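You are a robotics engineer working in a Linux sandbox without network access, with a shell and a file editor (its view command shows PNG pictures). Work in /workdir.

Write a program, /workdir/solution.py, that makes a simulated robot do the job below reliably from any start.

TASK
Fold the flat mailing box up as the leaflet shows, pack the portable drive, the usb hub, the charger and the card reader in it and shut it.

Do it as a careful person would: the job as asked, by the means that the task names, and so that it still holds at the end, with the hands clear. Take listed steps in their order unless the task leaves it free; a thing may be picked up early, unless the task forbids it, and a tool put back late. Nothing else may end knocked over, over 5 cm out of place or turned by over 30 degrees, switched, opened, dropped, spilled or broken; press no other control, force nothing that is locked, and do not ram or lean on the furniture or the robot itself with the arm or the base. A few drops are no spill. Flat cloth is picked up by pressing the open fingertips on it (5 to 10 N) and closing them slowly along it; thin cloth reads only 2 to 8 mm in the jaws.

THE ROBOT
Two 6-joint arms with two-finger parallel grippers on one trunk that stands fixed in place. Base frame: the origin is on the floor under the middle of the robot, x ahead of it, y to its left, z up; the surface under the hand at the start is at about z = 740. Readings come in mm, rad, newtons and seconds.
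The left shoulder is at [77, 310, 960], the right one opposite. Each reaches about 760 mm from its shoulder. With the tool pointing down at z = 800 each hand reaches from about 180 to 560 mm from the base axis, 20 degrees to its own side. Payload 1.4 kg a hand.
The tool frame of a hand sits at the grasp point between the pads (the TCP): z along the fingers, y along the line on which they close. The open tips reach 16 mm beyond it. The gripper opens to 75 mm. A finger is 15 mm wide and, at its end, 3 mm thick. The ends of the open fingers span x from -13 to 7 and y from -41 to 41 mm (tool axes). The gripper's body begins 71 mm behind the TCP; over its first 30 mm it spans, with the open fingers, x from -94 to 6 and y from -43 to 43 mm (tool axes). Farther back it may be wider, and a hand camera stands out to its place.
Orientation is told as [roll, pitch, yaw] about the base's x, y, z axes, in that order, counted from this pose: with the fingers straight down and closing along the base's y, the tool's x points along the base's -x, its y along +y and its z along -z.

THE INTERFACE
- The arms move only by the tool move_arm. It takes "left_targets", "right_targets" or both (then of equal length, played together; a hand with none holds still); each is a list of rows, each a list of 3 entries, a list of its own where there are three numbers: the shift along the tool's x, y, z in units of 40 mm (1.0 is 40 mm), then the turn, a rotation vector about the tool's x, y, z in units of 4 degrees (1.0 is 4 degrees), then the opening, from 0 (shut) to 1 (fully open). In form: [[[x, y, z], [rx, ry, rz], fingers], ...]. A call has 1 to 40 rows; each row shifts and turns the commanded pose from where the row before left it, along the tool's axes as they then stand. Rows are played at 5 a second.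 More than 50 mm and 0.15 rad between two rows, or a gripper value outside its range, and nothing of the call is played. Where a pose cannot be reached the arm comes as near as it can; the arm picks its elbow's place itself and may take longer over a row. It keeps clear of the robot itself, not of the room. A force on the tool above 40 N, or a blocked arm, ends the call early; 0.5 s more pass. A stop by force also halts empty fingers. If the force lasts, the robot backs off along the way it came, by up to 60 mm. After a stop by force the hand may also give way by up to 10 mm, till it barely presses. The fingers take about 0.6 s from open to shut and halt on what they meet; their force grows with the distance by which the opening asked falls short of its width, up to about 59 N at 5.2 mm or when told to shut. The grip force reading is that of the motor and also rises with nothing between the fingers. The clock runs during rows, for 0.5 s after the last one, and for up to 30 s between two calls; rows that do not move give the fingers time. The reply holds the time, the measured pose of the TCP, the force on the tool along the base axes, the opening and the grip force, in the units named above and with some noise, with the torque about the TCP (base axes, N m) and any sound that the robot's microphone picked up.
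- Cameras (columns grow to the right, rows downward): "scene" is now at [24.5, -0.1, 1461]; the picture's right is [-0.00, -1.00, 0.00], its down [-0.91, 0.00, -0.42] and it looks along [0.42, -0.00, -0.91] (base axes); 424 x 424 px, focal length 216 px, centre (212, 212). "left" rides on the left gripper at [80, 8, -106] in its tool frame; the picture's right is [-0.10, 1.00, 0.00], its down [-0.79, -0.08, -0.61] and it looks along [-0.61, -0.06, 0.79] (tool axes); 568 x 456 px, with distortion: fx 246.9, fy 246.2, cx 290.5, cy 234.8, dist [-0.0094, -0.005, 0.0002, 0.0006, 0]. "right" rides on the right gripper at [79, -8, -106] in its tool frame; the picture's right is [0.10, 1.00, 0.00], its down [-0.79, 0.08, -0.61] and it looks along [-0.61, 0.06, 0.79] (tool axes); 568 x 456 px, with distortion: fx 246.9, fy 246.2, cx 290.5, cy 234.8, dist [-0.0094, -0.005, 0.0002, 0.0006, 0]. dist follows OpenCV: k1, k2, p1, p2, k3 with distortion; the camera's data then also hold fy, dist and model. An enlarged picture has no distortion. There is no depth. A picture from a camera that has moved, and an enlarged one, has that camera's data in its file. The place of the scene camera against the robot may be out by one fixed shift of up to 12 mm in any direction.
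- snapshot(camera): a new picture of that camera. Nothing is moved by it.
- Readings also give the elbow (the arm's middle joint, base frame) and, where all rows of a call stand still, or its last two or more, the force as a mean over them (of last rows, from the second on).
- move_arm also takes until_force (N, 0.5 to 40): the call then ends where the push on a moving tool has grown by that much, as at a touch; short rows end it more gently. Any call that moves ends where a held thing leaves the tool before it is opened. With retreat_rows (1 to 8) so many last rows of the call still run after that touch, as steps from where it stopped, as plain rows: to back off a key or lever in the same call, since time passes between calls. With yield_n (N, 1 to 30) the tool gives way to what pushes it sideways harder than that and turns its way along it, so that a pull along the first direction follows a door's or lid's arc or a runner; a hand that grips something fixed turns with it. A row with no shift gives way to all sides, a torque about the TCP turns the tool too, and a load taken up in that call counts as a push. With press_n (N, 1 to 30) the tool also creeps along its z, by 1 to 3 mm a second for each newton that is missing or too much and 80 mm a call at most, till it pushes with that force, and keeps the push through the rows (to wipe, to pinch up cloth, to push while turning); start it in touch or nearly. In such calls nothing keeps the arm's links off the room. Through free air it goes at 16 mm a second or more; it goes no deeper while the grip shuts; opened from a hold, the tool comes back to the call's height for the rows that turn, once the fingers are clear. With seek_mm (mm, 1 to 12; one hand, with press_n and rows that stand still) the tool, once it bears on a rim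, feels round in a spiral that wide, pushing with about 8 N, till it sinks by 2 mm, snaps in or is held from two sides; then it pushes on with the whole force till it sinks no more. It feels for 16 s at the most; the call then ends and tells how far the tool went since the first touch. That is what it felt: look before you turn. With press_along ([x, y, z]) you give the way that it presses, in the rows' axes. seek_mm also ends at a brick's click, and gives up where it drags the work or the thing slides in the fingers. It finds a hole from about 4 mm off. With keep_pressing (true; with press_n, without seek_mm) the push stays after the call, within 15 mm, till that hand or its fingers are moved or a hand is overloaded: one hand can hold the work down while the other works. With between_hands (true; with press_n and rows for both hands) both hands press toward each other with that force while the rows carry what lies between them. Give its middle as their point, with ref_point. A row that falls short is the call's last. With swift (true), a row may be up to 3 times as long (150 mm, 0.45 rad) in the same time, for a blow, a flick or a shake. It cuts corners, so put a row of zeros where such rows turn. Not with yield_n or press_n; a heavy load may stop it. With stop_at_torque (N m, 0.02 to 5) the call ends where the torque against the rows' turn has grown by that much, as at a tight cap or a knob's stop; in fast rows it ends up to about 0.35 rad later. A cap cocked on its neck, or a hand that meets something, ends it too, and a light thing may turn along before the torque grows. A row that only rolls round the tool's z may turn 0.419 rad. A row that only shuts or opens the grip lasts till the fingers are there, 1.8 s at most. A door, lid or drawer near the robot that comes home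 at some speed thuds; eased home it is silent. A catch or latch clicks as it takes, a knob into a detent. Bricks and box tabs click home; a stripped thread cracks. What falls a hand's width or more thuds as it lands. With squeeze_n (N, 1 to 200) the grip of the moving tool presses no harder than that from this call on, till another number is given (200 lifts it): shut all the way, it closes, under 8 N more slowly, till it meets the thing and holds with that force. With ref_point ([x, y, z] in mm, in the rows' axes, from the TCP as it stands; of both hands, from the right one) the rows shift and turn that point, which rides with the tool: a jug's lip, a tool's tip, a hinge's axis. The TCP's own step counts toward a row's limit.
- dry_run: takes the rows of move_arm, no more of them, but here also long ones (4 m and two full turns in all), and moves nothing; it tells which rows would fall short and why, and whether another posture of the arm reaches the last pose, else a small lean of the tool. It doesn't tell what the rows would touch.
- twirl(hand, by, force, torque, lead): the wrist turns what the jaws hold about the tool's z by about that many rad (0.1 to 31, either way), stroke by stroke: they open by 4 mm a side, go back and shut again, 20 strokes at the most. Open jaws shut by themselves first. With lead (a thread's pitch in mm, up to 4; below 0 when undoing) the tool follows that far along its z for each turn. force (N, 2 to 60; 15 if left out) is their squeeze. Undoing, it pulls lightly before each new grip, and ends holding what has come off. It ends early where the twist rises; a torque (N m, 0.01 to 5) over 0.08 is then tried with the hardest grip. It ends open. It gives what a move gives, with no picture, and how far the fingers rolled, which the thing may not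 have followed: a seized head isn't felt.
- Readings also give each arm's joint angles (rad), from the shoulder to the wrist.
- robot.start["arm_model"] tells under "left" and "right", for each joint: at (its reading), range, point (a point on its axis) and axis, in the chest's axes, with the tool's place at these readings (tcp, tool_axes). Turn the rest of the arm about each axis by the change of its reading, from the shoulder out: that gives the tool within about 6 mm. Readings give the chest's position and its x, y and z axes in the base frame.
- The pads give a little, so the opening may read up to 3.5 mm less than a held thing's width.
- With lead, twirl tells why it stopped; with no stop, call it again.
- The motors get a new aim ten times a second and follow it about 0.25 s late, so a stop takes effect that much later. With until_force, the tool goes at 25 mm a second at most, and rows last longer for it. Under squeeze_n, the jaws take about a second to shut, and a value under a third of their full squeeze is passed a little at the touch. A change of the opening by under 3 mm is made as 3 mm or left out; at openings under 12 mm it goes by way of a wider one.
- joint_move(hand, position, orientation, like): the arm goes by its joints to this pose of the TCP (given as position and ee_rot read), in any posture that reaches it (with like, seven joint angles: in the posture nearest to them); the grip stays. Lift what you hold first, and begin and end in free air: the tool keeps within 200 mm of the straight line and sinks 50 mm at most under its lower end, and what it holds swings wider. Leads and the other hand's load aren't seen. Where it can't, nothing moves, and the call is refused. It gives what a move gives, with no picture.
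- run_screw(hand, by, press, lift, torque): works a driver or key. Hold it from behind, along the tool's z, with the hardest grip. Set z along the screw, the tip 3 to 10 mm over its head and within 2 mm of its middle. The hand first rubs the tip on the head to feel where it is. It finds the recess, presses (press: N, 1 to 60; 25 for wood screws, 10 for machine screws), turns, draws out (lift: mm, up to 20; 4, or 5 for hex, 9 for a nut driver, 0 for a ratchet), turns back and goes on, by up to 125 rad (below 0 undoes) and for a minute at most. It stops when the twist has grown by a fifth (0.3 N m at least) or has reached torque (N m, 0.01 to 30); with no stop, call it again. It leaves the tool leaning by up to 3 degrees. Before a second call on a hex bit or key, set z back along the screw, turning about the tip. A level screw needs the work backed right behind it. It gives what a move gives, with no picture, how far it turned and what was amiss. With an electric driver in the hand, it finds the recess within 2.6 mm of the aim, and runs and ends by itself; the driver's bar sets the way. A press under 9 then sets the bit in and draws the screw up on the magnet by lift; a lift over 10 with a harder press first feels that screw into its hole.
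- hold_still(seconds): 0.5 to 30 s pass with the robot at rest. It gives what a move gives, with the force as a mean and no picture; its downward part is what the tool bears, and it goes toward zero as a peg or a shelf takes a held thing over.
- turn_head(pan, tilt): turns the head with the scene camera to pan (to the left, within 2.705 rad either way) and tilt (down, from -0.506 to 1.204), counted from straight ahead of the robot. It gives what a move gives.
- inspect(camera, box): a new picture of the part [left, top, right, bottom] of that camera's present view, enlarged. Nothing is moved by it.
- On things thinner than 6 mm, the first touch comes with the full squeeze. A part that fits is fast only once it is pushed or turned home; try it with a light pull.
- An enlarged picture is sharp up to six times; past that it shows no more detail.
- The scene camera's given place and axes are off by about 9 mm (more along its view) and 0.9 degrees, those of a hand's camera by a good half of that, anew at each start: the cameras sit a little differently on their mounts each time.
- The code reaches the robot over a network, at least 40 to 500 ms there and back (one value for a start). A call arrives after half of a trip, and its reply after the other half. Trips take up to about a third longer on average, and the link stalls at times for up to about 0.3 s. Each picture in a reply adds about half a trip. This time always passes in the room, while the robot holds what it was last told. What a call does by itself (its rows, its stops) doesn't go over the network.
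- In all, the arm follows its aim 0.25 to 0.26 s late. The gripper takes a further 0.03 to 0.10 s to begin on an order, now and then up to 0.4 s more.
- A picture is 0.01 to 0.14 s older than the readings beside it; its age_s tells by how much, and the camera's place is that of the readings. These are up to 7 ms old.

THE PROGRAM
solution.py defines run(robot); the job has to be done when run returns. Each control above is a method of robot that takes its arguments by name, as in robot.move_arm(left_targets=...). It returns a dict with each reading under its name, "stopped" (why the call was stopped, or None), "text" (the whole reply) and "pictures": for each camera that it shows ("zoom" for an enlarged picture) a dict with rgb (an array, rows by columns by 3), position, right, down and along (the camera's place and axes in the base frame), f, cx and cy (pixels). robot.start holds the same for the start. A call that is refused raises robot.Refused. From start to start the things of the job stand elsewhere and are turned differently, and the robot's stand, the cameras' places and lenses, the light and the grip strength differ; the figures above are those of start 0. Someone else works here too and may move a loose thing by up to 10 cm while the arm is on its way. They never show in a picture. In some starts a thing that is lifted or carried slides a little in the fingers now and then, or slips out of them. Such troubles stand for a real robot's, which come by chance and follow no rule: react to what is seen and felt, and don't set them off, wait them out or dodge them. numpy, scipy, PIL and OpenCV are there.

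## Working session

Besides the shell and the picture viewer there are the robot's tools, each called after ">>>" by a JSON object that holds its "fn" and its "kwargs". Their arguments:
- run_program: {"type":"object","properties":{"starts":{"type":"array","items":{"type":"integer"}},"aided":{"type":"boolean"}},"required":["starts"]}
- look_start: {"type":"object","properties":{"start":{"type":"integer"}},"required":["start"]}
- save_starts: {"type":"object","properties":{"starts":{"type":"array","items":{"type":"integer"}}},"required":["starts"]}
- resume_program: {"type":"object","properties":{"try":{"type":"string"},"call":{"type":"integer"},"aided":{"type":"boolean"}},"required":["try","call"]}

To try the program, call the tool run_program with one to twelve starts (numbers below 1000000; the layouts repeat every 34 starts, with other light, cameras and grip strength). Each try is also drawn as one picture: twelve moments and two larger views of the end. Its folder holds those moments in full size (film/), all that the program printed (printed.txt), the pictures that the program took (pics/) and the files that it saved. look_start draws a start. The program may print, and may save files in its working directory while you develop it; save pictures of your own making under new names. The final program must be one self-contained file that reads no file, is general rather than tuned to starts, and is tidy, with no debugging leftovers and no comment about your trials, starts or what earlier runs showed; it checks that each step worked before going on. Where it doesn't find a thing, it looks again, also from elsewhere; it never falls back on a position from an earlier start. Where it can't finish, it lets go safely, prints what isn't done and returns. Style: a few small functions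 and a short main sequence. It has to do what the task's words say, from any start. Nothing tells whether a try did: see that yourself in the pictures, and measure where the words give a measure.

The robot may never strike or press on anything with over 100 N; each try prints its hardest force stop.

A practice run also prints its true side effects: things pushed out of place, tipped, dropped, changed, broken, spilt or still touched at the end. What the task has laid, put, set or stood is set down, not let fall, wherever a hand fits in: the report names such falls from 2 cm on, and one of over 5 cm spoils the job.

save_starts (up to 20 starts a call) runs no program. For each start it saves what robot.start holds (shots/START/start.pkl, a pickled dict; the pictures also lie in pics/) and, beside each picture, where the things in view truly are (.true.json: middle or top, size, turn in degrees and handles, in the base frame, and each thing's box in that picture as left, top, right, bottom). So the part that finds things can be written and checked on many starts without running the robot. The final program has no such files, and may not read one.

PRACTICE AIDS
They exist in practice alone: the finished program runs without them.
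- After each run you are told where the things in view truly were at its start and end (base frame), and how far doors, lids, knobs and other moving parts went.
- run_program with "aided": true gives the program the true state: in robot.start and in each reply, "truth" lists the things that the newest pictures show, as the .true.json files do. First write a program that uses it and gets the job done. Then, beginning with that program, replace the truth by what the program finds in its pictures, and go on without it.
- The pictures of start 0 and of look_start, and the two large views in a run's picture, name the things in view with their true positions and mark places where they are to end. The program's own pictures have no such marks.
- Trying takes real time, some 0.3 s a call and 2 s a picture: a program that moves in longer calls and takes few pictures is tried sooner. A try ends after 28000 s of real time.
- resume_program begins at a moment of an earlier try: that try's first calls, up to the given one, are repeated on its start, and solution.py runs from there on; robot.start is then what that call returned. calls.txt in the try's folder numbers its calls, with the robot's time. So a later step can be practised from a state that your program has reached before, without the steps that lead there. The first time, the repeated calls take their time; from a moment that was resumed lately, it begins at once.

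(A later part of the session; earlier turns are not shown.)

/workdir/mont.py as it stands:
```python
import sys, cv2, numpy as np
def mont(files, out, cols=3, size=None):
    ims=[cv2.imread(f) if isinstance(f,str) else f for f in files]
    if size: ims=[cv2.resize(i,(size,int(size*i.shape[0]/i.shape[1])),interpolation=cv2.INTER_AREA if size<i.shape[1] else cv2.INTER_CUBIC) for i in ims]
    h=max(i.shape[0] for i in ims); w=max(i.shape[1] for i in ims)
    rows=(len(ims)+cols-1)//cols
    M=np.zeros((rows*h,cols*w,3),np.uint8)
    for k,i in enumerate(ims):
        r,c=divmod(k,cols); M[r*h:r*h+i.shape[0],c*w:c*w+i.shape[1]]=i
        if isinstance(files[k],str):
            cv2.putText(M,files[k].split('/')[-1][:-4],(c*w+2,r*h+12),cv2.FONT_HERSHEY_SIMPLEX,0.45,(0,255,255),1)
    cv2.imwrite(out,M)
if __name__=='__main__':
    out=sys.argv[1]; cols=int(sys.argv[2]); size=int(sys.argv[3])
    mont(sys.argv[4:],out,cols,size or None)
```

>>> {"fn": "resume_program", "kwargs": {"try": "103_start11", "call": 301, "aided": true}}

```text
start 11: the program ran to its end; ended at 570 s after 82 calls; force stops 0; side effects: none; picture: runs/104_start11/film.png
truly, at the start (base frame, mm): flat mailing box middle [454.0, 2.0, 741.0], turned -116.0 degrees; portable drive middle [349.0, 231.0, 748.0], turned 13.0 degrees; flat mailing box inside top [455.0, 1.0, 743.0], turned -116.0 degrees; usb hub middle [572.0, 215.0, 749.0], turned 73.0 degrees; charger middle [327.0, -245.0, 750.0], turned -93.0 degrees; card reader middle [476.0, -279.0, 748.0], turned -88.0 degrees; flat mailing box left front ear middle [422.0, 156.0, 741.0], turned to 0.0 degrees (shut 90.0, open 0.0); flat mailing box inner wall middle [323.0, 66.0, 741.0], turned to 0.0 degrees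 (shut 90.0, open 0.0); flat mailing box wall top middle [346.0, 55.0, 741.0], turned to 0.0 degrees (shut 90.0, open 0.0); flat mailing box front wall middle [369.0, 43.0, 741.0], turned to 0.0 degrees (shut 90.0, open 0.0); flat mailing box left side middle [509.0, 113.0, 741.0], turned to 0.0 degrees (shut 90.0, open 0.0); purple cloth middle [496.0, 346.0, 760.0], its own corners [[442.0, 272.0, 742.0], [510.0, 319.0, 741.0], [621.0, 341.0, 741.0], [391.0, 427.0, 741.0]], 31% lying open; flat mailing box right front ear middle [312.0, -67.0, 741.0], turned to -0.0 degrees (shut 90.0, open 0.0); flat mailing box left back ear middle [593.0, 72.0, 742.0], turned to 0.0 degrees (shut 90.0, open 0.0); air bulb middle [295.0, 435.0, 784.0], turned -90.0 degrees; flat mailing box back wall middle [539.0, -40.0, 742.0], turned to 0.0 degrees (shut 90.0, open 0.0)
truly, at the end (base frame, mm): flat mailing box middle [394.0, 2.0, 742.0], turned -90.0 degrees; portable drive middle [349.0, 231.0, 748.0], turned 13.0 degrees; flat mailing box inside top [396.0, 2.0, 743.0], turned -90.0 degrees; usb hub middle [572.0, 215.0, 749.0], turned 73.0 degrees; charger middle [327.0, -245.0, 750.0], turned -93.0 degrees; card reader middle [476.0, -279.0, 748.0], turned -88.0 degrees; air bulb middle [295.0, 435.0, 784.0], turned -90.0 degrees; key brush middle [295.0, 495.0, 781.0], turned -90.0 degrees; lens pen middle [295.0, 555.0, 773.0], turned -90.0 degrees; purple cloth middle [496.0, 346.0, 760.0], its own corners [[442.0, 272.0, 742.0], [510.0, 319.0, 741.0], [621.0, 341.0, 741.0], [391.0, 427.0, 741.0]], 31% lying open; flat mailing box left side middle [394.0, 103.0, 764.0], turned to 89.1 degrees (shut 90.0, open 0.0); flat mailing box right side middle [395.0, -100.0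, 764.0], turned to 89.1 degrees (shut 90.0, open 0.0); flat mailing box left front ear middle [325.0, 75.0, 764.0], turned to 89.6 degrees (shut 90.0, open 0.0); flat mailing box right front ear middle [326.0, -72.0, 764.0], turned to 89.6 degrees (shut 90.0, open 0.0); kit tray middle [476.0, 590.0, 753.0], turned -90.0 degrees; supply tester middle [220.0, -710.0, 751.0], turned -176.0 degrees
truly, parts that move: flat mailing box left front ear turns from 90 (shut) to 0 (open) degrees: 0 at the start, -34.2 to 154.9 on the way, 89.6 at the end; flat mailing box inner wall turns from 90 (shut) to 0 (open) degrees: 0 at the start, 0 to 111.4 on the way, 92.6 at the end; flat mailing box wall top turns from 90 (shut) to 0 (open) degrees: 0 at the start, 0 to 97.3 on the way, 86.5 at the end; flat mailing box front wall turns from 90 (shut) to 0 (open) degrees: 0 at the start, 0 to 104.6 on the way, 89.4 at the end; flat mailing box left side turns from 90 (shut) to 0 (open) degrees: 0 at the start, 0 to 149.3 on the way, 89.1 at the end; flat mailing box right front ear turns from 90 (shut) to 0 (open) degrees: -0 at the start, -26.1 to 153.8 on the way, 89.6 at the end; flat mailing box left back ear turns from 90 (shut) to 0 (open) degrees: 0 at the start, -34.1 to 172 on the way, 91 at the end; flat mailing box back wall turns from 90 (shut) to 0 (open) degrees: 0 at the start, -1.3 to 0.3 on the way, -0 at the end
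start RFE=82 RS=75 LS=81 LFE=82 RBE=92 @395,-8,0 dri:349,231,8,y13 hub:572,215,9,y73 cha:327,-245,10,y-93 rea:476,-279,8,y-88
70 roll_front:1271 r[-68 -74 2] lag[-1 4 5] F[0 0 10] o9.0 IW=98 WT=83 @393,2,1 tilt1  heard: click, click
end t=570 calls=82 real=199 cpu=5
```

```bash
cd /workdir; cat runs/104*/trace.txt | cut -c1-190
```

```text
start RFE=82 RS=75 LS=81 LFE=82 RBE=92 @395,-8,0 dri:349,231,8,y13 hub:572,215,9,y73 cha:327,-245,10,y-93 rea:476,-279,8,y-88
2 t445 LOOK q0.83 [386.8  -4.2  -0.4] true-[ 8.2 -3.8  0.4] LFE=84(82) RFE=85(82) LS=81(81) RS=76(75) 0.9s
3 come_down:1004 LBE=91 
4 come_down:1005 l[-4 109 17] lag[4 -5 4] F[-2 1 0] o38.1  
5 grip_wall:1031 l[-5 108 16] lag[5 -4 5] F[0 2 2] o2.2 LS=84 @394,-1,0 
6 grip_wall:1034 l[-5 108 16] lag[5 -4 5] F[0 1 1] o2.2  
7 raise_front:1192 l[6 107 134] lag[6 -4 2] F[1 0 -1] o2.2 LS=78 FW=2 @420,-3,4 tilt45 
8 raise_front:1193 l[-24 109 63] lag[10 -6 10] F[-1 -1 6] o2.2 LS=84 LFE=89 FW=87 RFE=89 @381,-1,0 tilt87 
9 raise_front:1194 l[-3 107 18] lag[3 -4 2] F[-2 0 1] o2.2 LFE=81 FW=40 RFE=81 @394,-4,0 tilt1 
10 release_wall:1039 l[-2 108 75] lag[2 -5 0] F[0 0 0] o30.1 LS=81 
12 t467 LOOK q0.88 [388.    0.   -0.5] true-[ 6.  -4.   0.5] FW=42(nan) 0.3s
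14 hold_down:988 l[39 16 11] lag[3 -4 1] F[0 0 0]  
15 hold_down:989 l[35 20 -4] lag[7 -8 7] F[2 0 25]  
17 come_down:1005 r[-152 -75 56] lag[-3 5 2] F[0 0 1]  
18 roll_inner_wall:1237 r[-129 -75 71] lag[2 5 -3] F[-3 0 2] FW=52 
19 roll_inner_wall:1239 r[-63 -76 88] lag[-9 6 0] F[-3 -2 1] o49.5 RFE=90 IW=5 LS=79 WT=6 FW=90 LFE=90 
20 lead_inner_wall:1224 r[-48 -76 82] lag[-9 6 -1] F[-4 -1 3] o49.5 RFE=108 IW=11 WT=13 FW=95 LFE=119 
21 lead_inner_wall:1224 r[-35 -76 77] lag[-9 6 -3] F[-3 0 4] o49.5 RFE=144 IW=12 WT=17 LS=70 RS=72 FW=102 LFE=139 
22 lead_inner_wall:1224 r[-27 -76 68] lag[-10 6 -4] F[-3 -1 5] o49.5 WT=31 RS=70 LFE=141 
23 lead_inner_wall:1224 r[-23 -75 61] lag[-11 5 -5] F[-1 1 5] o49.7 RFE=143 WT=42 RS=69 FW=104 LS=68 
24 lead_inner_wall:1224 r[-22 -75 56] lag[-10 5 -6] F[-1 1 7] o49.7 WT=49 LFE=143 
25 lead_inner_wall:1224 r[-22 -75 55] lag[-10 5 -9] F[-1 2 10] o49.7  
26 lead_inner_wall:1224 r[-22 -74 54] lag[-10 4 -9] F[-1 1 11] o49.7 RFE=144 
27 roll_inner_wall:1244 r[-84 -76 81] lag[-5 6 1] F[1 1 0] o29.7 RFE=82 IW=2 WT=26 FW=70 LFE=82 
28 roll_inner_wall:1239 r[-39 -77 75] lag[-9 7 2] F[-2 -2 1] o49.5 RFE=108 IW=4 WT=34 FW=96 LFE=108 
29 lead_inner_wall:1224 r[-30 -77 67] lag[-7 7 -1] F[-3 -2 4] o49.5 RFE=119 IW=8 WT=44 LS=70 FW=98 LFE=119 
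30 lead_inner_wall:1224 r[-27 -77 61] lag[-6 7 -5] F[-2 0 5] o49.5 RFE=127 IW=11 WT=49 RS=71 LFE=126 
31 lead_inner_wall:1224 r[-27 -77 59] lag[-5 7 -8] F[-2 0 7] o49.5 RFE=128 LS=72 LFE=128 
32 lead_inner_wall:1224 r[-27 -76 57] lag[-5 6 -8] F[-3 1 10] o49.5 WT=52 
33 lead_inner_wall:1224 r[-27 -76 56] lag[-5 6 -8] F[-3 0 12] o49.5 RFE=131 RS=72 LFE=130 
34 lead_inner_wall:1224 r[-27 -76 55] lag[-5 6 -8] F[-1 2 15] o49.5 WT=54 IW=13 
35 roll_inner_wall:1244 r[-84 -76 81] lag[-5 6 1] F[1 1 1] o29.7 RFE=82 IW=2 WT=30 FW=67 LFE=82 
36 roll_inner_wall:1239 r[-39 -78 77] lag[-10 8 1] F[-3 -1 0] o49.5 RFE=104 IW=4 WT=36 LS=74 FW=94 LFE=104 
37 lead_inner_wall:1224 r[-31 -78 67] lag[-7 8 0] F[-3 -2 4] o49.5 RFE=112 IW=8 WT=48 RS=75 LFE=112 
38 lead_inner_wall:1224 r[-29 -78 62] lag[-5 8 -5] F[-2 0 6] o49.5 RFE=116 IW=10 WT=53 LS=76 LFE=116 
39 lead_inner_wall:1224 r[-28 -77 60] lag[-4 7 -7] F[-2 0 7] o49.5 RFE=118 IW=12 WT=54 RS=77 
40 lead_inner_wall:1224 r[-28 -77 58] lag[-4 7 -8] F[-3 1 9] o49.5 LFE=118 
41 lead_inner_wall:1224 r[-28 -77 57] lag[-4 7 -8] F[-2 0 10] o49.5 RFE=119 WT=57 LS=78 
42 lead_inner_wall:1224 r[-29 -77 55] lag[-3 7 -7] F[-2 1 12] o49.5 RS=78 IW=14 
43 lead_inner_wall:1224 r[-29 -77 54] lag[-3 7 -7] F[-2 2 14] o49.5 WT=59 LFE=120 
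44 roll_inner_wall:1244 r[-85 -76 81] lag[-4 6 1] F[1 2 0] o29.7 RFE=83 IW=2 WT=33 FW=65 LFE=83 
45 roll_inner_wall:1239 r[-40 -77 76] lag[-8 7 2] F[-2 -1 2] o50.4 RFE=99 IW=5 WT=39 FW=92 LFE=99 
46 lead_inner_wall:1224 r[-31 -77 66] lag[-7 7 1] F[-4 -1 3] o50.4 RFE=105 IW=9 WT=53 LS=80 LFE=105 
47 lead_inner_wall:1224 r[-30 -77 60] lag[-4 7 -4] F[-3 -1 5] o50.4 RFE=107 IW=12 WT=58 RS=81 LFE=107 
48 lead_inner_wall:1224 r[-30 -77 57] lag[-3 7 -6] F[-2 1 8] o50.4 IW=15 WT=60 LS=82 
49 lead_inner_wall:1224 r[-29 -77 54] lag[-3 7 -5] F[-2 2 8] o50.4 RFE=108 RS=83 WT=63 LFE=108 
50 lead_inner_wall:1224 r[-29 -76 51] lag[-3 6 -6] F[-1 1 8] o50.4 IW=19 LS=84 
51 lead_inner_wall:1224 r[-30 -76 46] lag[-2 6 -2] F[-1 1 8] o50.4 RS=87 WT=72 LS=87 
52 lead_inner_wall:1224 r[-31 -75 44] lag[-2 5 -6] F[0 1 12] o50.6 IW=21 
53 lead_inner_wall:1224 r[-34 -75 35] lag[0 5 1] F[1 -1 10] o50.6 RFE=103 RS=92 WT=84 IW=25 LS=92 LFE=102 GAP32
54 lead_inner_wall:1224 r[-35 -74 34] lag[-2 4 -5] F[2 1 12] o50.6 IW=27 GAP31
55 lead_inner_wall:1224 r[-37 -74 32] lag[-2 4 -5] F[3 1 12] o50.6 RFE=101 WT=83 IW=33 LFE=100 GAP30
56 lead_inner_wall:1224 r[-48 -75 19] lag[8 5 5] F[3 1 6] o50.8 RFE=90 RS=90 WT=97 FW=88 IW=49 LS=90 LFE=90 GAP27
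57 lead_inner_wall:1224 r[-52 -76 13] lag[-2 6 2] F[5 1 3] o51.0 IW=61 GAP26
58 squeeze_double_wall:1249 r[-46 -78 4] lag[0 8 2] F[3 0 1] o50.8  GAP23
59 squeeze_double_wall:1251 r[-49 -77 5] lag[3 7 1] F[2 0 0] o40.0  GAP23
60 squeeze_double_wall:1251 r[-50 -78 5] lag[4 8 1] F[1 0 1] o32.3 @393,-3,-1 GAP24
61 squeeze_double_wall:1254 r[-67 -80 6] lag[6 10 1] F[-5 -1 0] o8.6 RS=88 FW=90 IW=111 WT=69 LS=88 GAP26
62 squeeze_double_wall:1254 r[-68 -78 7] lag[-1 8 0] F[0 2 2] o8.4  GAP25
63 squeeze_double_wall:1254 r[-68 -78 7] lag[-1 8 0] F[0 1 0] o8.4  GAP25
64 roll_front:1264 l[18 119 80] lag[4 -4 0] F[2 0 -1] @392,2,1 
67 hold_down:988 l[-69 82 57] lag[2 -5 2] F[2 0 0]  
68 hold_down:989 l[-75 87 43] lag[8 -10 7] F[1 -1 27]  
69 roll_front:1271 r[-68 -74 4] lag[0 4 3] F[0 1 8] o8.8 IW=105 WT=76 @393,2,1 tilt1 
70 roll_front:1271 r[-68 -74 2] lag[-1 4 5] F[0 0 10] o9.0 IW=98 WT=83 @393,2,1 tilt1  heard: click, click
71 roll_front:1271 r[-68 -74 2] lag[-1 4 5] F[0 1 10] o9.0 @393,2,1 tilt1 
72 roll_front:1268 r[-65 -74 14] lag[-4 4 0] F[-1 -1 -1] o15.4 IW=94 WT=85 @393,2,1 tilt1 
73 roll_front:1269 r[-65 -74 15] lag[-4 4 -1] F[-1 0 0] o8.8  
74 roll_front:1271 r[-67 -73 12] lag[-2 3 2] F[-1 1 10] o9.0  
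75 roll_front:1271 r[-67 -73 12] lag[-2 3 2] F[1 2 10] o9.2 WT=87 
76 roll_front:1271 r[-67 -73 11] lag[-2 3 3] F[1 0 10] o9.2  
77 roll_front:1274 r[-65 -74 14] lag[-4 4 0] F[0 1 0] o9.2 l[-69 94 91] lag[2 -4 -1] F[0 0 0]  
79 roll_front:1276 r[-65 -75 15] lag[-4 5 -1] F[1 0 -1] o19.4 IW=93 
80 roll_front:1277 r[-64 -75 84] lag[-5 5 0] F[-1 1 -1] o45.3  
82 t570 LOOK q0.84 [389.    5.8  -0.3] true-[ 5.  -3.8  0.3] FW=88(nan) 0.3s
end t=570 calls=82 real=199 cpu=5
```

```bash
cd /workdir && cat > tmp/rolls.py <<'EOF'
import re,glob,sys,numpy as np
for f in sorted(glob.glob('runs/*/trace.txt')):
    if f.split('/')[1]<sys.argv[1]: continue
    S={}; rounds=[]; pre=None; new=True
    for l in open(f):
        if 'LOOK' in l: continue
        for k,v in re.findall(r'\b([A-Z]{1,3})=(-?\d+)',l): S[k]=int(v)
        if 'roll_inner_wall' in l:
            new=True
            if pre is None: pre=dict(S)
        if 'lead_inner_wall' in l:
            if new: rounds.append([]); new=False
            u,v,z=map(int,re.search(r'r\[(-?\d+) (-?\d+) (-?\d+)\]',l).groups())
            rounds[-1].append((np.degrees(np.arctan2(u+69,z-46.3)),dict(S)))
    if rounds:
        print(f.split('/')[1],'S',pre.get('LS'),pre.get('RS'),'E',pre.get('LFE'),pre.get('RFE'),'|',' '.join(f"a{r[-1][0]:.0f}:E{max(s.get('LFE',0) for _,s in r)}/{max(s.get('RFE',0) for _,s in r)},F{max(s.get('FW',0) for _,s in r)}" for r in rounds))
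EOF
python3 tmp/rolls.py 075
```

```text
077_start1 S 82 75 E 82 82 | a74:E134/139,F100 a72:E124/125,F96 a99:E112/112,F92 a144:E99/98,F91
077_start5 S 81 78 E 81 80 | a73:E127/129,F98 a76:E117/117,F94 a149:E99/99,F92
077_start9 S 82 78 E 80 80 | a73:E123/123,F96 a150:E111/112,F93
079_start5 S 82 77 E 79 80 | a72:E126/127,F98 a76:E116/116,F94 a145:E99/99,F92
084_start2 S 84 77 E 82 81 | a77:E132/136,F100 a79:E122/122,F95 a150:E104/104,F92
084_start3 S 82 76 E 81 81 | a80:E141/145,F104 a77:E129/130,F97 a79:E119/119,F95 a148:E104/104,F92 a178:E86/86,F62 a167:E80/78,F43
084_start5 S 80 77 E 81 80 | a72:E130/133,F100 a71:E119/119,F96 a142:E111/110,F92
084_start7 S 80 78 E 80 82 | a80:E138/138,F101 a77:E122/122,F96 a145:E110/110,F93
088_start3 S 89 89 E 91 91 | a152:E89/89,F88
089_start3 S 82 76 E 80 81 | a81:E141/146,F103 a77:E127/128,F97 a81:E116/116,F93 a146:E99/100,F92
089_start5 S 82 80 E 80 80 | a72:E117/119,F95 a86:E106/106,F91 a145:E97/97,F91
094_start3 S 82 75 E 80 80 | a80:E141/143,F102 a76:E126/127,F97 a81:E116/118,F94 a143:E99/100,F90
095_start1 S 82 77 E 80 82 | a76:E139/140,F101 a72:E123/124,F97 a90:E112/112,F92 a143:E99/98,F91
095_start2 S 83 75 E 82 79 | a82:E144/144,F103 a79:E128/128,F97 a98:E113/113,F92 a146:E99/102,F91
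095_start3 S 83 75 E 82 78 | a81:E145/146,F105 a77:E131/132,F98 a81:E119/119,F94 a148:E104/104,F92
095_start7 S 81 75 E 81 77 | a98:E160/160,F109 a81:E132/132,F99 a86:E117/117,F94 a143:E99/100,F90
098_start12 S 78 76 E 82 80 | a78:E138/139,F102 a75:E121/121,F96 a142:E108/108,F92
098_start9 S 83 77 E 79 80 | a73:E125/126,F97 a80:E115/115,F94 a148:E99/99,F92
100_start10 S 83 76 E 79 78 | a76:E128/129,F98 a80:E117/117,F94 a147:E99/99,F92
100_start12 S 83 76 E 81 79 | a76:E133/136,F100 a76:E122/123,F95 a145:E105/105,F92
100_start14 S None 81 E None -32 | a77:E0/-32,F0 a76:E0/-32,F0 a149:E0/-32,F0
101_start10 S 81 75 E 79 78 | a79:E139/139,F101 a77:E121/121,F94 a97:E104/104,F91 a157:E95/95,F90 a171:E90/90,F90
101_start13 S 84 78 E 80 78 | a75:E125/123,F97 a146:E108/108,F92
101_start15 S 82 77 E 80 79 | a74:E128/130,F98 a76:E116/117,F93 a152:E98/100,F92
101_start17 S 81 76 E 79 81 | a79:E140/144,F102 a74:E126/126,F97 a83:E115/115,F93 a142:E100/100,F92
102_start18 S 82 77 E 79 81 | a76:E134/139,F100 a76:E122/123,F96 a154:E109/109,F92
102_start19 S 82 76 E 80 78 | a72:E127/128,F96 a77:E115/115,F93 a146:E100/100,F92
102_start4 S 82 77 E 80 80 | a79:E141/145,F103 a76:E125/125,F97 a155:E110/110,F92
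102_start6 S 83 77 E 80 79 | a75:E126/126,F97 a149:E110/110,F92
104_start11 S 81 75 E 81 81 | a81:E143/144,F104 a78:E130/131,F98 a79:E120/119,F94 a153:E108/108,F92
```

```bash
cd /workdir && cat > tmp/rolls2.py <<'EOF'
import re,glob,sys,numpy as np
for name in sys.argv[1:]:
    f=f'runs/{name}/trace.txt'
    S={}; rounds=[]; pre=None; new=True
    for l in open(f):
        if 'LOOK' in l: continue
        for k,v in re.findall(r'\b([A-Z]{1,3})=(-?\d+)',l): S[k]=int(v)
        if 'roll_inner_wall' in l: new=True
        if 'lead_inner_wall' in l:
            if new: rounds.append([]); new=False
            u,v,z=map(int,re.search(r'r\[(-?\d+) (-?\d+) (-?\d+)\]',l).groups())
            rounds[-1].append((np.degrees(np.arctan2(u+69,z-46.3)),dict(S)))
    print(name)
    for r in rounds: print('   ',' '.join(f"a{a:.0f}E{s['RFE']}T{s['WT']}" for a,s in r))
EOF
python3 tmp/rolls2.py 095_start7 095_start2 095_start3 101_start10 102_start6 101_start13 089_start5 104_start11
```

```text
095_start7
    a18E96T8 a32E108T12 a42E129T14 a51E144T14 a56E147T17 a62E147T22 a68E147T28 a78E147T42 a88E150T53 a93E155T60 a98E160T67
    a70E123T51 a74E128T55 a77E130T56 a79E130T56 a80E132T58 a81E132T58
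    a61E109T50 a74E114T59 a78E115T62 a80E115T64 a83E115T64 a85E115T66 a85E117T66 a86E117T66
    a63E100T52 a70E100T52 a82E100T65 a92E100T75 a96E100T78 a111E94T95 a120E94T98 a129E94T98 a135E92T98 a143E92T98
095_start2
    a22E100T9 a36E115T14 a50E141T18 a62E144T30 a74E141T43 a79E141T48 a80E141T48 a82E144T51
    a60E114T43 a70E122T50 a74E125T52 a76E126T54 a78E126T56 a79E128T56
    a61E107T50 a72E111T58 a78E111T61 a80E113T64 a82E113T66 a85E113T66 a95E113T77 a97E113T77 a98E113T77
    a74E102T62 a90E99T78 a102E96T88 a114E93T98 a123E93T98 a132E91T98 a141E91T98 a146E91T98
095_start3
    a17E99T9 a32E113T14 a44E140T14 a53E146T21 a64E146T32 a75E143T44 a78E143T47 a81E143T47 a81E145T50
    a59E118T43 a68E125T49 a73E128T51 a76E130T52 a76E130T52 a77E132T54
    a56E110T46 a66E115T53 a70E115T53 a72E117T56 a75E117T56 a76E119T58 a78E119T58 a81E119T61
    a54E99T44 a58E99T45 a70E104T59 a76E104T59 a79E104T59 a86E104T59 a87E104T59 a91E104T59 a92E104T56 a98E104T53 a148E90T97
101_start10
    a18E100T9 a33E111T14 a46E128T22 a58E136T33 a69E136T45 a76E136T50 a77E138T50 a79E139T53
    a56E111T45 a67E117T52 a72E119T54 a74E119T54 a76E121T57 a77E121T57
    a53E100T42 a65E104T55 a72E104T56 a77E104T56 a83E104T51 a86E104T49 a87E104T49 a90E104T49 a94E104T46 a97E102T43
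    a73E92T42 a89E95T46 a101E95T52 a114E95T58 a125E93T58 a142E90T64 a157E90T67
    a171E90T77
102_start6
    a20E101T10 a36E114T17 a49E122T29 a61E123T42 a70E123T51 a72E123T53 a74E126T53 a75E126T55
    a55E104T47 a65E107T54 a72E110T60 a77E110T63 a80E110T63 a83E110T66 a90E110T76 a102E102T86 a105E102T86 a108E102T86 a114E100T82 a149E90T98
101_start13
    a21E100T10 a34E112T16 a48E121T29 a60E121T41 a69E121T52 a72E123T54 a74E123T54 a75E123T56
    a59E104T50 a69E106T57 a73E106T59 a80E108T66 a90E106T78 a95E106T81 a113E92T98 a122E92T98 a131E90T98 a140E90T98 a146E90T98
089_start5
    a21E105T12 a35E115T20 a49E119T34 a60E119T45 a68E119T53 a70E119T55 a72E119T55
    a52E100T44 a63E104T54 a68E104T56 a72E104T56 a76E106T56 a80E106T56 a85E106T52 a86E106T52
    a67E95T45 a80E97T52 a86E97T52 a90E97T52 a105E95T62 a118E93T74 a129E89T86 a139E89T91 a145E89T93
104_start11
    a30E108T13 a48E144T17 a63E144T31 a72E143T42 a78E143T49 a80E143T49 a81E144T49
    a62E119T44 a71E127T49 a73E128T49 a76E128T52 a77E131T52 a78E131T54
    a61E112T48 a69E116T53 a72E118T54 a74E118T54 a75E119T57 a78E119T57 a79E119T59
    a63E105T53 a71E107T58 a75E107T60 a79E108T63 a83E108T63 a90E108T72 a93E108T72 a108E103T84 a110E103T84 a114E101T83 a142E90T97 a153E90T97
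```

```bash
cd /workdir && cat src/i_lid.py; grep -n -E "inspect|joint_move" runs/103_start8/calls.txt | awk '{print $1,$2,substr($4,1,4)}' | cut -d: -f2 | tail -n 22 | tr '\n' ';'; ls runs/103_start8/pics | grep -v json | tail -16 | tr '\n' ' '
```

```text
# ------------------------------------------------------------------------------------ steps 7 and 8

LID_HINGE = vec(71.6, 0, 46.6)


def lay_lid_back(rig):
    """Hold the tray by its front wall and press the lid down, so that its flaps can be folded on the table."""
    def on_lid(angle, force, above=0):
        point, normal = on_flap(1, angle, 0, 115, -70)
        return Aim(point + (CARD / 2 + above) * normal, leaning(RIGHT, 15, -25), 0, -force * normal)

    now = rig.box.folds['back'] + 0.6 * rig.box.folds['lid']
    hold_down(rig, LEFT, (-68, 60, RIM + 1), 8, 20, 3)
    rig.swing({RIGHT: on_lid(now + 15, 0, 20)})
    rig.move(RIGHT, *[on_lid(angle, np.clip((now + 3 - angle) / 6, 0, 2.5)) for angle in np.arange(now + 6, 9, -10)],
             on_lid(4, 3), step=10)
    rig.move(RIGHT, on_lid(10, 0), on_lid(25, 0), on_lid(40, 0), step=15, force_step=4)
    lift_off(rig, LEFT)
    rig.box.folds |= dict(back=13, lid=0)


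def sweep(rig, side, crease, inward, axes, force, rest, end):
    """Drive the fingertips round a crease from outside, with as much force as the card turns out to need.

    The push leans towards the crease, which keeps the fingers from slipping over the flap's edge.
    """
    goal, more, radius = None, 0, 26.5
    for _ in range(20):
        off = rig.tip(side) - 0.8 * rig.aim(side).F * [1, 1, 0] - crease
        angle, distance = np.degrees(np.arctan2(off[2], -off @ inward)), np.hypot(off[2], off @ inward)
        if angle > end - 3:
            return
        if goal:
            more = np.clip(0.8 * more + (goal - angle - 4) * 0.08, -1.5, 7)
        goal = min(angle + 16, end + 1)
        size = (force + np.interp(angle, [20, 45], [1.8, 0])) * np.clip(goal / max(rest, 1) - 1, 0.15, 1) + more
        (c, s), (c2, s2) = cos_sin(goal), cos_sin(max(angle + np.interp(angle, [35, 75], [9, 25]), 45))
        push = size * (s2 * inward + c2 * UP) + np.clip((radius - distance) * 0.3, -2, 2) * (s2 * UP - c2 * inward)
        rig.move(side, dict(p=crease + radius * (s * UP - c * inward) + 0.8 * push * [1, 1, 0], F=push, R=axes(goal)),
                 step=6, force_step=4, slack=40)
    raise Trouble('the flap does not fold')


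def fold_flap(rig, side, name, crease, holder, pitch, force, end, turn=0):
    """Slip a finger under a flap of the lid, press the lid on the table and sweep the flap up and over."""
    inward, folded = rot(UP, turn) @ V * -side, rig.box.folds[name] > 20

    def axes(angle):
        return leaning(side, np.interp(angle, [40, 110], [45, 25]), pitch, turn)

    hold = reach_over(rig, -side, *holder, turn)
    beside = Aim(crease - 52 * inward + 3 * UP, axes(0), at=(3, 0, 16))
    low = crease + (touch_table(rig, side, beside, NO_FORCE) + 1.5) * UP
    rig.move(side, dict(p=low - 50 * inward, F=NO_FORCE), low - 30 * inward, step=8, force_step=4)
    rig.move(-side, hold.but(p=hold.p + 30 * UP, F=NO_FORCE))
    rig.move_both({-side: [hold.but(F=-3 * UP)], side: [dict(F=(0.7 * inward + 1.5 * UP) * (not folded))]},
                  step=5, force_step=4)
    rig.move_both({-side: [hold], side: [dict(F=(2 * inward + 3 * UP) * (not folded))]}, force_step=4)
    crease = crease + inward * np.clip((rig.tip(-side) - hold.p) @ inward * 0.7, -5, 5)
    if folded:
        c, s = cos_sin(min(rig.box.folds[name], end) - 12)
        rig.move(side, dict(p=crease + 27 * (s * UP - c * inward), F=0.7 * inward), step=6)
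    sweep(rig, side, crease + UP * CARD / 2, inward, axes, force, rig.box.folds[name] * folded, end)
    if end > 110:
        rig.move(side, dict(p=crease + 27 * inward + 7 * UP, F=-22 * UP), step=4, force_step=3)
        away = [dict(p=crease + 23 * inward + 18 * UP, F=-3 * UP), dict(p=crease + 8 * inward + 32 * UP, F=NO_FORCE),
                crease - 8 * inward + 70 * UP]
    else:
        away = [dict(p=crease - 22 * inward + 20 * UP, F=NO_FORCE), crease - 45 * inward + 22 * UP,
                crease - 55 * inward + 70 * UP]
    rig.move(side, *away, step=12, force_step=5)
    lift_off(rig, -side)
    rig.box.folds[name] = 0.6 * (160 if end > 110 else end)


def fold_wing(rig, side):
    fold_flap(rig, side, ('wing', side), vec(190, 97 * side, 0), ((180, -45 * side, 2), 15, 20, -28), -16, 4.8, 140)


def fold_tuck(rig):
    """The tuck is folded only half way: its spring is what later holds the lid shut."""
    fold_flap(rig, RIGHT, 'tuck', vec(251, 0, 0), ((183, 0, 2), 21, 35, -5), -5, 6.2, 85, turn=90)


def behind_lid(angle, force, behind=0, radius=118, lean=45):
    """The right fingertips on the lid's outer face; the angle counts the back wall's fold and the lid's."""
    back = np.interp(angle, [0, 20, 98], [0, 14, 90])
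    point, normal = on_flap(1, back, angle - back, 45.3 + radius, 0, 45.3)
    return Aim(point - (CARD / 2 + behind) * normal, leaning(RIGHT, lean, -5, 90), 0, force * normal, (3, 0, 16))


def astride_tuck(slope, tuck, share=1):
    """One left finger on the lid, which slopes up by so much, and the other on the tuck."""
    (c, s), (c2, s2) = cos_sin(slope), cos_sin(tuck)
    along, down = vec(-c, 0, s), vec(-s, 0, -c)
    along_tuck, outward = c2 * along + s2 * down, s2 * along - c2 * down
    on_lid = LID_HINGE + 115 * along - 1.3 * down
    across = LID_HINGE + 134 * along + 27 * along_tuck + 1.3 * outward - on_lid
    push = share * 7.4 * np.clip((tuck - 52) / 50, 0, 1)
    force = share * max(0.3, (0.28 - push * (0.027 + 0.134 * c2)) / 0.115) * down - push * outward
    y = across / norm(across)
    z = y * y[2] - UP
    axes = np.c_[np.cross(y, z) / norm(z), y, z / norm(z)]
    return Aim(on_lid + 0.8 * force * [1, 1, 0], axes, norm(across) - 1.5, force, (0, -norm(across) / 2 - 0.75, 16))


def behind_back_wall(force, out=0, height=35):
    return Aim((73 + out - 0.8 * force, 0, height), leaning(RIGHT, 30, -5, 90), 0, -force * U, (0, 2.5, 16))


def swing_lid_over(rig):
    """The left hand holds the front wall down while the right brings the lid over the tray."""
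    now = max(0, lid_angle(rig.box) - 20)
    hold_down(rig, LEFT, (-68, 0, RIM + 1), 10, 35, -5, 90)
    beyond, under = (behind_lid(now, 0, -8 * (now < 5), radius) for radius in (179, 111))
    come_down(rig, RIGHT, beyond, 70)
    rig.move(RIGHT, under, step=15)
    rig.move(RIGHT, *[behind_lid(angle, np.interp(angle, [85, 100], [2, 2.8]), np.interp(angle, [0, 45, 70], [10, 5, 0]))
                      for angle in np.arange(now + 20, 121, 10)], behind_lid(120, 2.8), step=12)
    rig.move(RIGHT, behind_lid(130, 3, 0, 105, 40), behind_lid(140, 3.6, 0, 85, 40), behind_lid(150, 4, 0, 72, 40), step=8)
    rig.box.folds |= dict(back=88, lid=62)
    rig.move(LEFT, dict(F=NO_FORCE), dict(p=(-105, 0, 64), at=TIP), (-125, 0, 125), force_step=5)


def shut_lid(rig):
    """The left hand takes the lid over and steers the tuck in, while the right keeps the box from sliding."""
    swing_lid_over(rig)
    over = astride_tuck(30, 50, 0)
    rig.move(LEFT, over.shifted(20 * UP), over.shifted(4 * UP))
    rig.move_both({LEFT: [astride_tuck(30, 52, 0.5), astride_tuck(29, 54)],
                   RIGHT: [behind_lid(150, 2, 0, 72, 40), behind_lid(150, 0, 10, 72, 40)]})
    rig.move(RIGHT, (50, 0, 110), behind_back_wall(0, 15, 70), behind_back_wall(0, 8))
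    ease = np.zeros(3)
    for slope, tuck in ((29, 65), (28, 78), (28, 90), (27, 101), (26, 103), (22, 103), (19, 101), (16, 101), (13, 97), (10, 92)):
        aim = astride_tuck(slope, tuck)
        rig.move_both({LEFT: [aim.but(F=aim.F + ease)], RIGHT: [behind_back_wall(aim.F[0] + ease[0])]},
                      step=4, force_step=1, slack=14)
        lag = {side: rig.aim(side).p - rig.tip(side) for side in HANDS}
        ease = np.clip(ease + vec(0.15 * (lag[LEFT] - lag[RIGHT])[0], 0, 0.1 * lag[LEFT][2]), -2, 2)
    rig.box.folds |= dict(lid=80, tuck=85)
    slack = aim.but(p=aim.p - 0.8 * aim.F * [1, 1, 0], F=-1.5 * UP)
    rig.move_both({LEFT: [slack], RIGHT: [behind_back_wall(0, 3)]}, step=4, force_step=2)
    rig.move(RIGHT, behind_back_wall(0, 15, 70), behind_lid(168, 0, 10, 85, 30), behind_lid(170, 3, 0, 85, 30))
    rig.move(LEFT, dict(F=NO_FORCE), slack.p + vec(-40, 0, 20), (-150, 0, 120))
    press_lid_home(rig, 12)


def press_lid_home(rig, force):
    rig.move(RIGHT, behind_lid(175, 6, 0, 85, 30), behind_lid(180, 8, 0, 85, 30), dict(F=-force * UP), step=6)
    lift_off(rig, RIGHT)
    rig.box.folds |= dict(back=88, lid=92)


def lid_angle(box):
    return box.folds['back'] + box.folds['lid']


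def close_box(rig):
    """Shut the lid; one whose tuck is in already needs only a firmer press."""
    if lid_angle(rig.box) < 160:
        shut_lid(rig)
    else:
        come_down(rig, RIGHT, behind_lid(165, 0, 10, 85, 30))
        press_lid_home(rig, 18)


488 731.5 insp;489 731.8 insp;490 732.2 insp;507 758.0 insp;508 758.2 insp;509 758.5 insp;510 758.8 insp;511 759.0 insp;512 759.3 insp;520 772.8 insp;530 791.3 insp;540 810.6 join;542 813.6 join;544 816.9 insp;551 831.8 join;553 834.8 join;555 837.6 insp;578 872.3 insp;603 907.4 insp;611 925.4 insp;627 954.0 insp;656 1005.0 insp;543_right.png 557_zoom.png 558_zoom.png 559_zoom.png 560_zoom.png 561_zoom.png 562_zoom.png 571_zoom.png 581_zoom.png 596_zoom.png 607_zoom.png 631_zoom.png 657_zoom.png 665_zoom.png 682_zoom.png 712_zoom.png 
```

```bash
cd /workdir && grep -h -E "draw:|HOVER" runs/09[5-9]*/trace.txt runs/10[0-2]*/trace.txt | grep -B1 "draw:" | cut -c1-130 | head -70
```

```text
154 HOVER usb hub q0.64 [610.5 110.5  82.5] d[ 0.  -2.5  0. ] err[ 3 -2  1]
155 draw:1461 l[199 201 28] lag[1 0 0] F[0 0 1]  
156 draw:1462 l[199 201 17] lag[1 0 1] F[2 0 6]  
157 draw:1463 l[98 279 18] lag[7 -5 0] F[3 -1 6] hub:505,174,9,y171 
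158 draw:1464 l[105 275 107] lag[0 -1 1] F[0 -1 0]  
--
168 HOVER charger q0.59 [ 602.5 -279.   102. ] d[-2.5  3.  -3. ] err[1 2 0]
169 draw:1461 r[142 -192 29] lag[1 2 1] F[2 0 1]  
170 draw:1462 r[140 -192 17] lag[3 2 3] F[0 0 6]  
171 draw:1463 r[22 -239 17] lag[10 3 3] F[2 1 6] cha:495,-343,10,y-169 
172 draw:1464 r[31 -236 109] lag[1 0 1] F[0 1 -2]  
--
174 HOVER usb hub q0.54 [633. 106.  66.] d[ 2.  -3.5  3. ] err[ 2 -1  0]
175 draw:1461 l[204 238 27] lag[2 1 1] F[0 0 0]  
176 draw:1462 l[203 239 17] lag[3 0 1] F[-1 0 6]  
177 draw:1463 l[89 281 18] lag[4 -1 0] F[2 -1 5] hub:520,136,9,y155 
178 draw:1464 l[93 280 109] lag[1 0 -1] F[0 0 0]  
--
174 HOVER card reader q0.62 [ 607.5 -209.5   96.8] d[-3.   2.   1.5] err[1 4 0]
175 draw:1477 r[153 -271 26] lag[4 1 0] F[-1 0 1]  
176 draw:1478 r[152 -270 14] lag[5 1 2] F[0 0 5]  
177 draw:1479 r[32 -246 13] lag[7 -2 3] F[3 0 7] rea:491,-241,8,y-174 
178 draw:1480 r[38 -249 106] lag[1 1 0] F[0 0 -1]  
--
154 HOVER usb hub q0.51 [672.5 110.5 101.2] d[-2.5 -2.5  6. ] err[-1  1  5]
155 draw:1477 l[205 223 28] lag[0 0 0] F[0 0 0]  
156 draw:1478 l[204 223 17] lag[1 -1 1] F[0 0 6]  
157 draw:1479 l[78 259 1] lag[12 -1 17] F[3 0 2] hub:673,110,9,y-175 
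158 draw:1480 l[92 258 104] lag[-2 0 4] F[0 -1 -1]  
--
239 HOVER usb hub q0.29 [211.   64.   89.2] d[13.5 -2.  -1.5] err[17 -2  0]
240 draw:1507 l[-40 234 27] lag[1 -2 1] F[0 0 0]  
241 draw:1508 l[-39 235 18] lag[0 -2 0] F[0 0 12]  
242 draw:1509 l[44 334 20] lag[-2 -13 -2] F[-1 -2 10] hub:225,191,9,y-2 
243 draw:1510 l[45 323 109] lag[-3 -2 -1] F[0 0 0]  
--
694 HOVER usb hub q0.84 [220.5 189.   88.5] d[-1. -2.  0.] err[-2 -2  0]
695 draw:1507 l[-125 293 68] lag[0 0 0] F[0 1 0]   left hand out of reach, approached as far as the arm can: row 2 (row 2: the arm
--
741 HOVER usb hub q0.84 [220.5 190.   88.5] d[-0.5  1.5  0. ] err[-2 -1  0]
742 draw:1507 l[-127 288 75] lag[0 0 0] F[-1 -1 0]   left hand out of reach, approached as far as the arm can: row 2 (row 2: the a
--
788 HOVER usb hub q0.84 [220.5 189.5  88.5] d[-0.5  1.   0. ] err[-2 -1  0]
789 draw:1507 l[-125 289 73] lag[0 0 0] F[0 1 0]   left hand out of reach, approached as far as the arm can: row 2 (row 2: the arm
--
865 HOVER usb hub q0.84 [220.5 188.5  88.5] d[-1.  -2.5  1.5] err[-3 -2  0]
866 draw:1507 l[-125 291 72] lag[0 0 0] F[0 0 1]   left hand out of reach, approached as far as the arm can: row 2 (row 2: the arm
--
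912 HOVER usb hub q0.84 [220.5 189.5  88.5] d[0.  1.  0.8] err[-3 -1  0]
913 draw:1507 l[-127 288 76] lag[0 0 0] F[-1 0 0]   left hand out of reach, approached as far as the arm can: row 2 (row 2: the ar
--
959 HOVER usb hub q0.84 [221.  190.   88.5] d[0.  1.5 0. ] err[-2 -1  0]
960 draw:1507 l[-126 288 71] lag[0 0 0] F[0 0 1]   left hand out of reach, approached as far as the arm can: row 2 (row 2: the arm
--
1006 HOVER usb hub q0.84 [220.5 189.5  88.5] d[0.  1.  0.8] err[-3 -1  0]
1007 draw:1507 l[-126 289 74] lag[0 0 0] F[0 -1 0]   left hand out of reach, approached as far as the arm can: row 2 (row 2: the a
--
1021 HOVER usb hub q0.84 [220.5 188.5  88.5] d[-2.  -3.5  0.8] err[-3 -2  0]
1022 draw:1507 l[-125 292 69] lag[0 0 0] F[-1 1 1]   left hand out of reach, approached as far as the arm can: row 2 (row 2: the a
--
1068 HOVER usb hub q0.84 [221.  189.   88.5] d[0.5 0.5 0. ] err[-2 -2  0]
1069 draw:1507 l[-126 289 74] lag[0 0 0] F[0 0 0]   left hand out of reach, approached as far as the arm can: row 2 (row 2: the ar
--
206 HOVER card reader q0.61 [ 606.5 -209.5   96.8] d[-3.5  1.5  3.8] err[0 5 0]
207 draw:1507 r[153 -271 26] lag[4 2 0] F[-2 1 1]  
208 draw:1508 r[152 -270 13] lag[5 1 3] F[0 0 10]  
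209 draw:1509 r[27 -244 13] lag[12 -4 3] F[4 0 9] rea:488,-242,8,y-174 
210 draw:1510 r[40 -247 108] lag[-1 0 -2] F[-1 0 -2]  
--
208 HOVER usb hub q0.62 [628. 135. 141.] d[-2.   1.   0.8] err[1 2 3]
```

```bash
cd /workdir && P=runs/103_start8/pics; python3 mont.py tmp/m.png 3 420 $P/571_zoom.png $P/581_zoom.png $P/596_zoom.png $P/607_zoom.png $P/631_zoom.png $P/657_zoom.png; sed -n 530,578p runs/103_start8/calls.txt | awk '{print $1,$2,substr($4,1,4)}' | tr '\n' ';'; grep -h -E "fold_flap|sweep|reach_over|touch_table" runs/102_start6/trace.txt | head -30 | cut -c1-150
```

```text
530 791.3 insp;531 795.0 move;532 798.2 move;533 799.2 move;534 801.6 move;535 803.0 move;536 804.0 move;537 805.8 move;538 807.5 move;539 809.7 move;540 810.6 join;541 812.8 move;542 813.6 join;543 816.8 move;544 816.9 insp;545 820.5 move;546 823.7 move;547 824.7 move;548 827.1 move;549 828.8 move;550 831.0 move;551 831.8 join;552 834.0 move;553 834.8 join;554 837.5 move;555 837.6 insp;556 841.5 move;557 844.7 move;558 845.7 move;559 848.1 move;560 849.5 move;561 850.5 move;562 852.2 move;563 853.4 move;564 854.6 move;565 855.6 move;566 856.6 move;567 857.5 move;568 858.3 move;569 859.1 move;570 859.9 move;571 860.7 move;572 861.7 move;573 862.5 move;574 864.5 move;575 867.0 move;576 868.8 move;577 872.2 move;578 872.3 insp;158 touch_table:1011 r[-2 -153 0] lag[2 6 0] F[0 -2 7]  
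193 touch_table:1011 l[-3 154 0] lag[3 -7 0] F[-1 3 5]  
487 touch_table:1011 l[190 153 1] lag[0 -4 2] F[0 1 6]  
488 fold_flap:1662 l[192 139 2] lag[-2 -12 0] F[-2 4 6]  
489 fold_flap:1663 r[179 -46 32] lag[1 1 0] F[1 0 2]  
490 fold_flap:1664 r[174 -48 4] lag[6 3 -2] F[-1 -1 5] l[190 126 3] lag[0 1 0] F[-1 1 1] LLW=9 BW=0 @348,-13,0 tilt2 dri:376,26,16,y179,t2 hub:319,28,
491 fold_flap:1666 r[171 -50 -2] lag[9 5 4] F[0 -1 15] l[190 125 3] lag[0 2 -1] F[-2 2 -1] LLW=18 dri:376,26,12,y179 hub:319,29,12,y179 
492 sweep:1647 l[192 121 8] lag[-2 -7 2] F[1 9 -4] LLW=23 
493 sweep:1647 l[193 112 20] lag[-3 0 -6] F[2 6 0] LLW=47 
494 sweep:1647 l[193 107 24] lag[-3 -1 -1] F[2 5 -2] LLW=59 
495 sweep:1647 l[193 105 25] lag[-3 -5 1] F[2 5 -2] LLW=65 
496 sweep:1647 l[193 103 26] lag[-3 -6 1] F[-1 7 0] LLW=68 
497 sweep:1647 l[193 98 27] lag[-3 -3 0] F[-1 6 0] LLW=81 
498 sweep:1647 l[192 91 28] lag[-2 -1 -1] F[-1 4 -1] LLW=97 
499 sweep:1647 l[192 83 26] lag[-2 1 1] F[-2 4 2] LLW=115 
500 sweep:1647 l[192 78 22] lag[-2 -1 2] F[-2 4 2] LLW=130 
501 sweep:1647 l[191 74 17] lag[-1 -2 2] F[-3 4 4] LLW=145 
502 fold_flap:1673 l[188 73 1] lag[2 -6 6] F[-2 1 23] LLW=172 
503 fold_flap:1679 l[192 104 67] lag[-2 -2 3] F[0 0 -1] LLW=94 
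510 touch_table:1011 r[189 -150 2] lag[1 1 1] F[0 0 4]  
511 fold_flap:1662 r[189 -128 4] lag[1 1 0] F[1 -2 1]  
512 fold_flap:1663 l[179 47 30] lag[1 -2 2] F[-1 1 0]  
513 fold_flap:1664 l[175 50 2] lag[5 -5 0] F[-2 2 7] r[191 -126 5] lag[-1 -1 -2] F[1 0 -3] RLW=9 BW=0 @349,-12,0 tilt1 dri:378,28,13,y179,t1 cha:377,-
514 fold_flap:1666 l[172 51 -3] lag[8 -6 5] F[-1 2 18] r[191 -125 6] lag[-1 -2 -2] F[0 -2 -4] RLW=14 cha:377,-65,13,y0 rea:323,-64,11,y0 
515 sweep:1647 r[192 -120 12] lag[-2 7 0] F[0 -8 -3] RLW=21 
516 sweep:1647 r[193 -114 22] lag[-3 3 -6] F[-1 -9 0] RLW=40 @351,-13,1 dri:379,27,11,y-180 rea:325,-66,11,y0 
517 sweep:1647 r[193 -104 29] lag[-3 -1 -6] F[-1 -5 -3] RLW=64 hub:322,29,12,y180 
518 sweep:1647 r[192 -101 27] lag[-2 6 1] F[0 -5 1] RLW=67 
519 sweep:1647 r[192 -98 28] lag[-2 5 0] F[-1 -6 -2] RLW=73 
520 sweep:1647 r[192 -96 27] lag[-2 6 0] F[0 -4 0] RLW=78 
```

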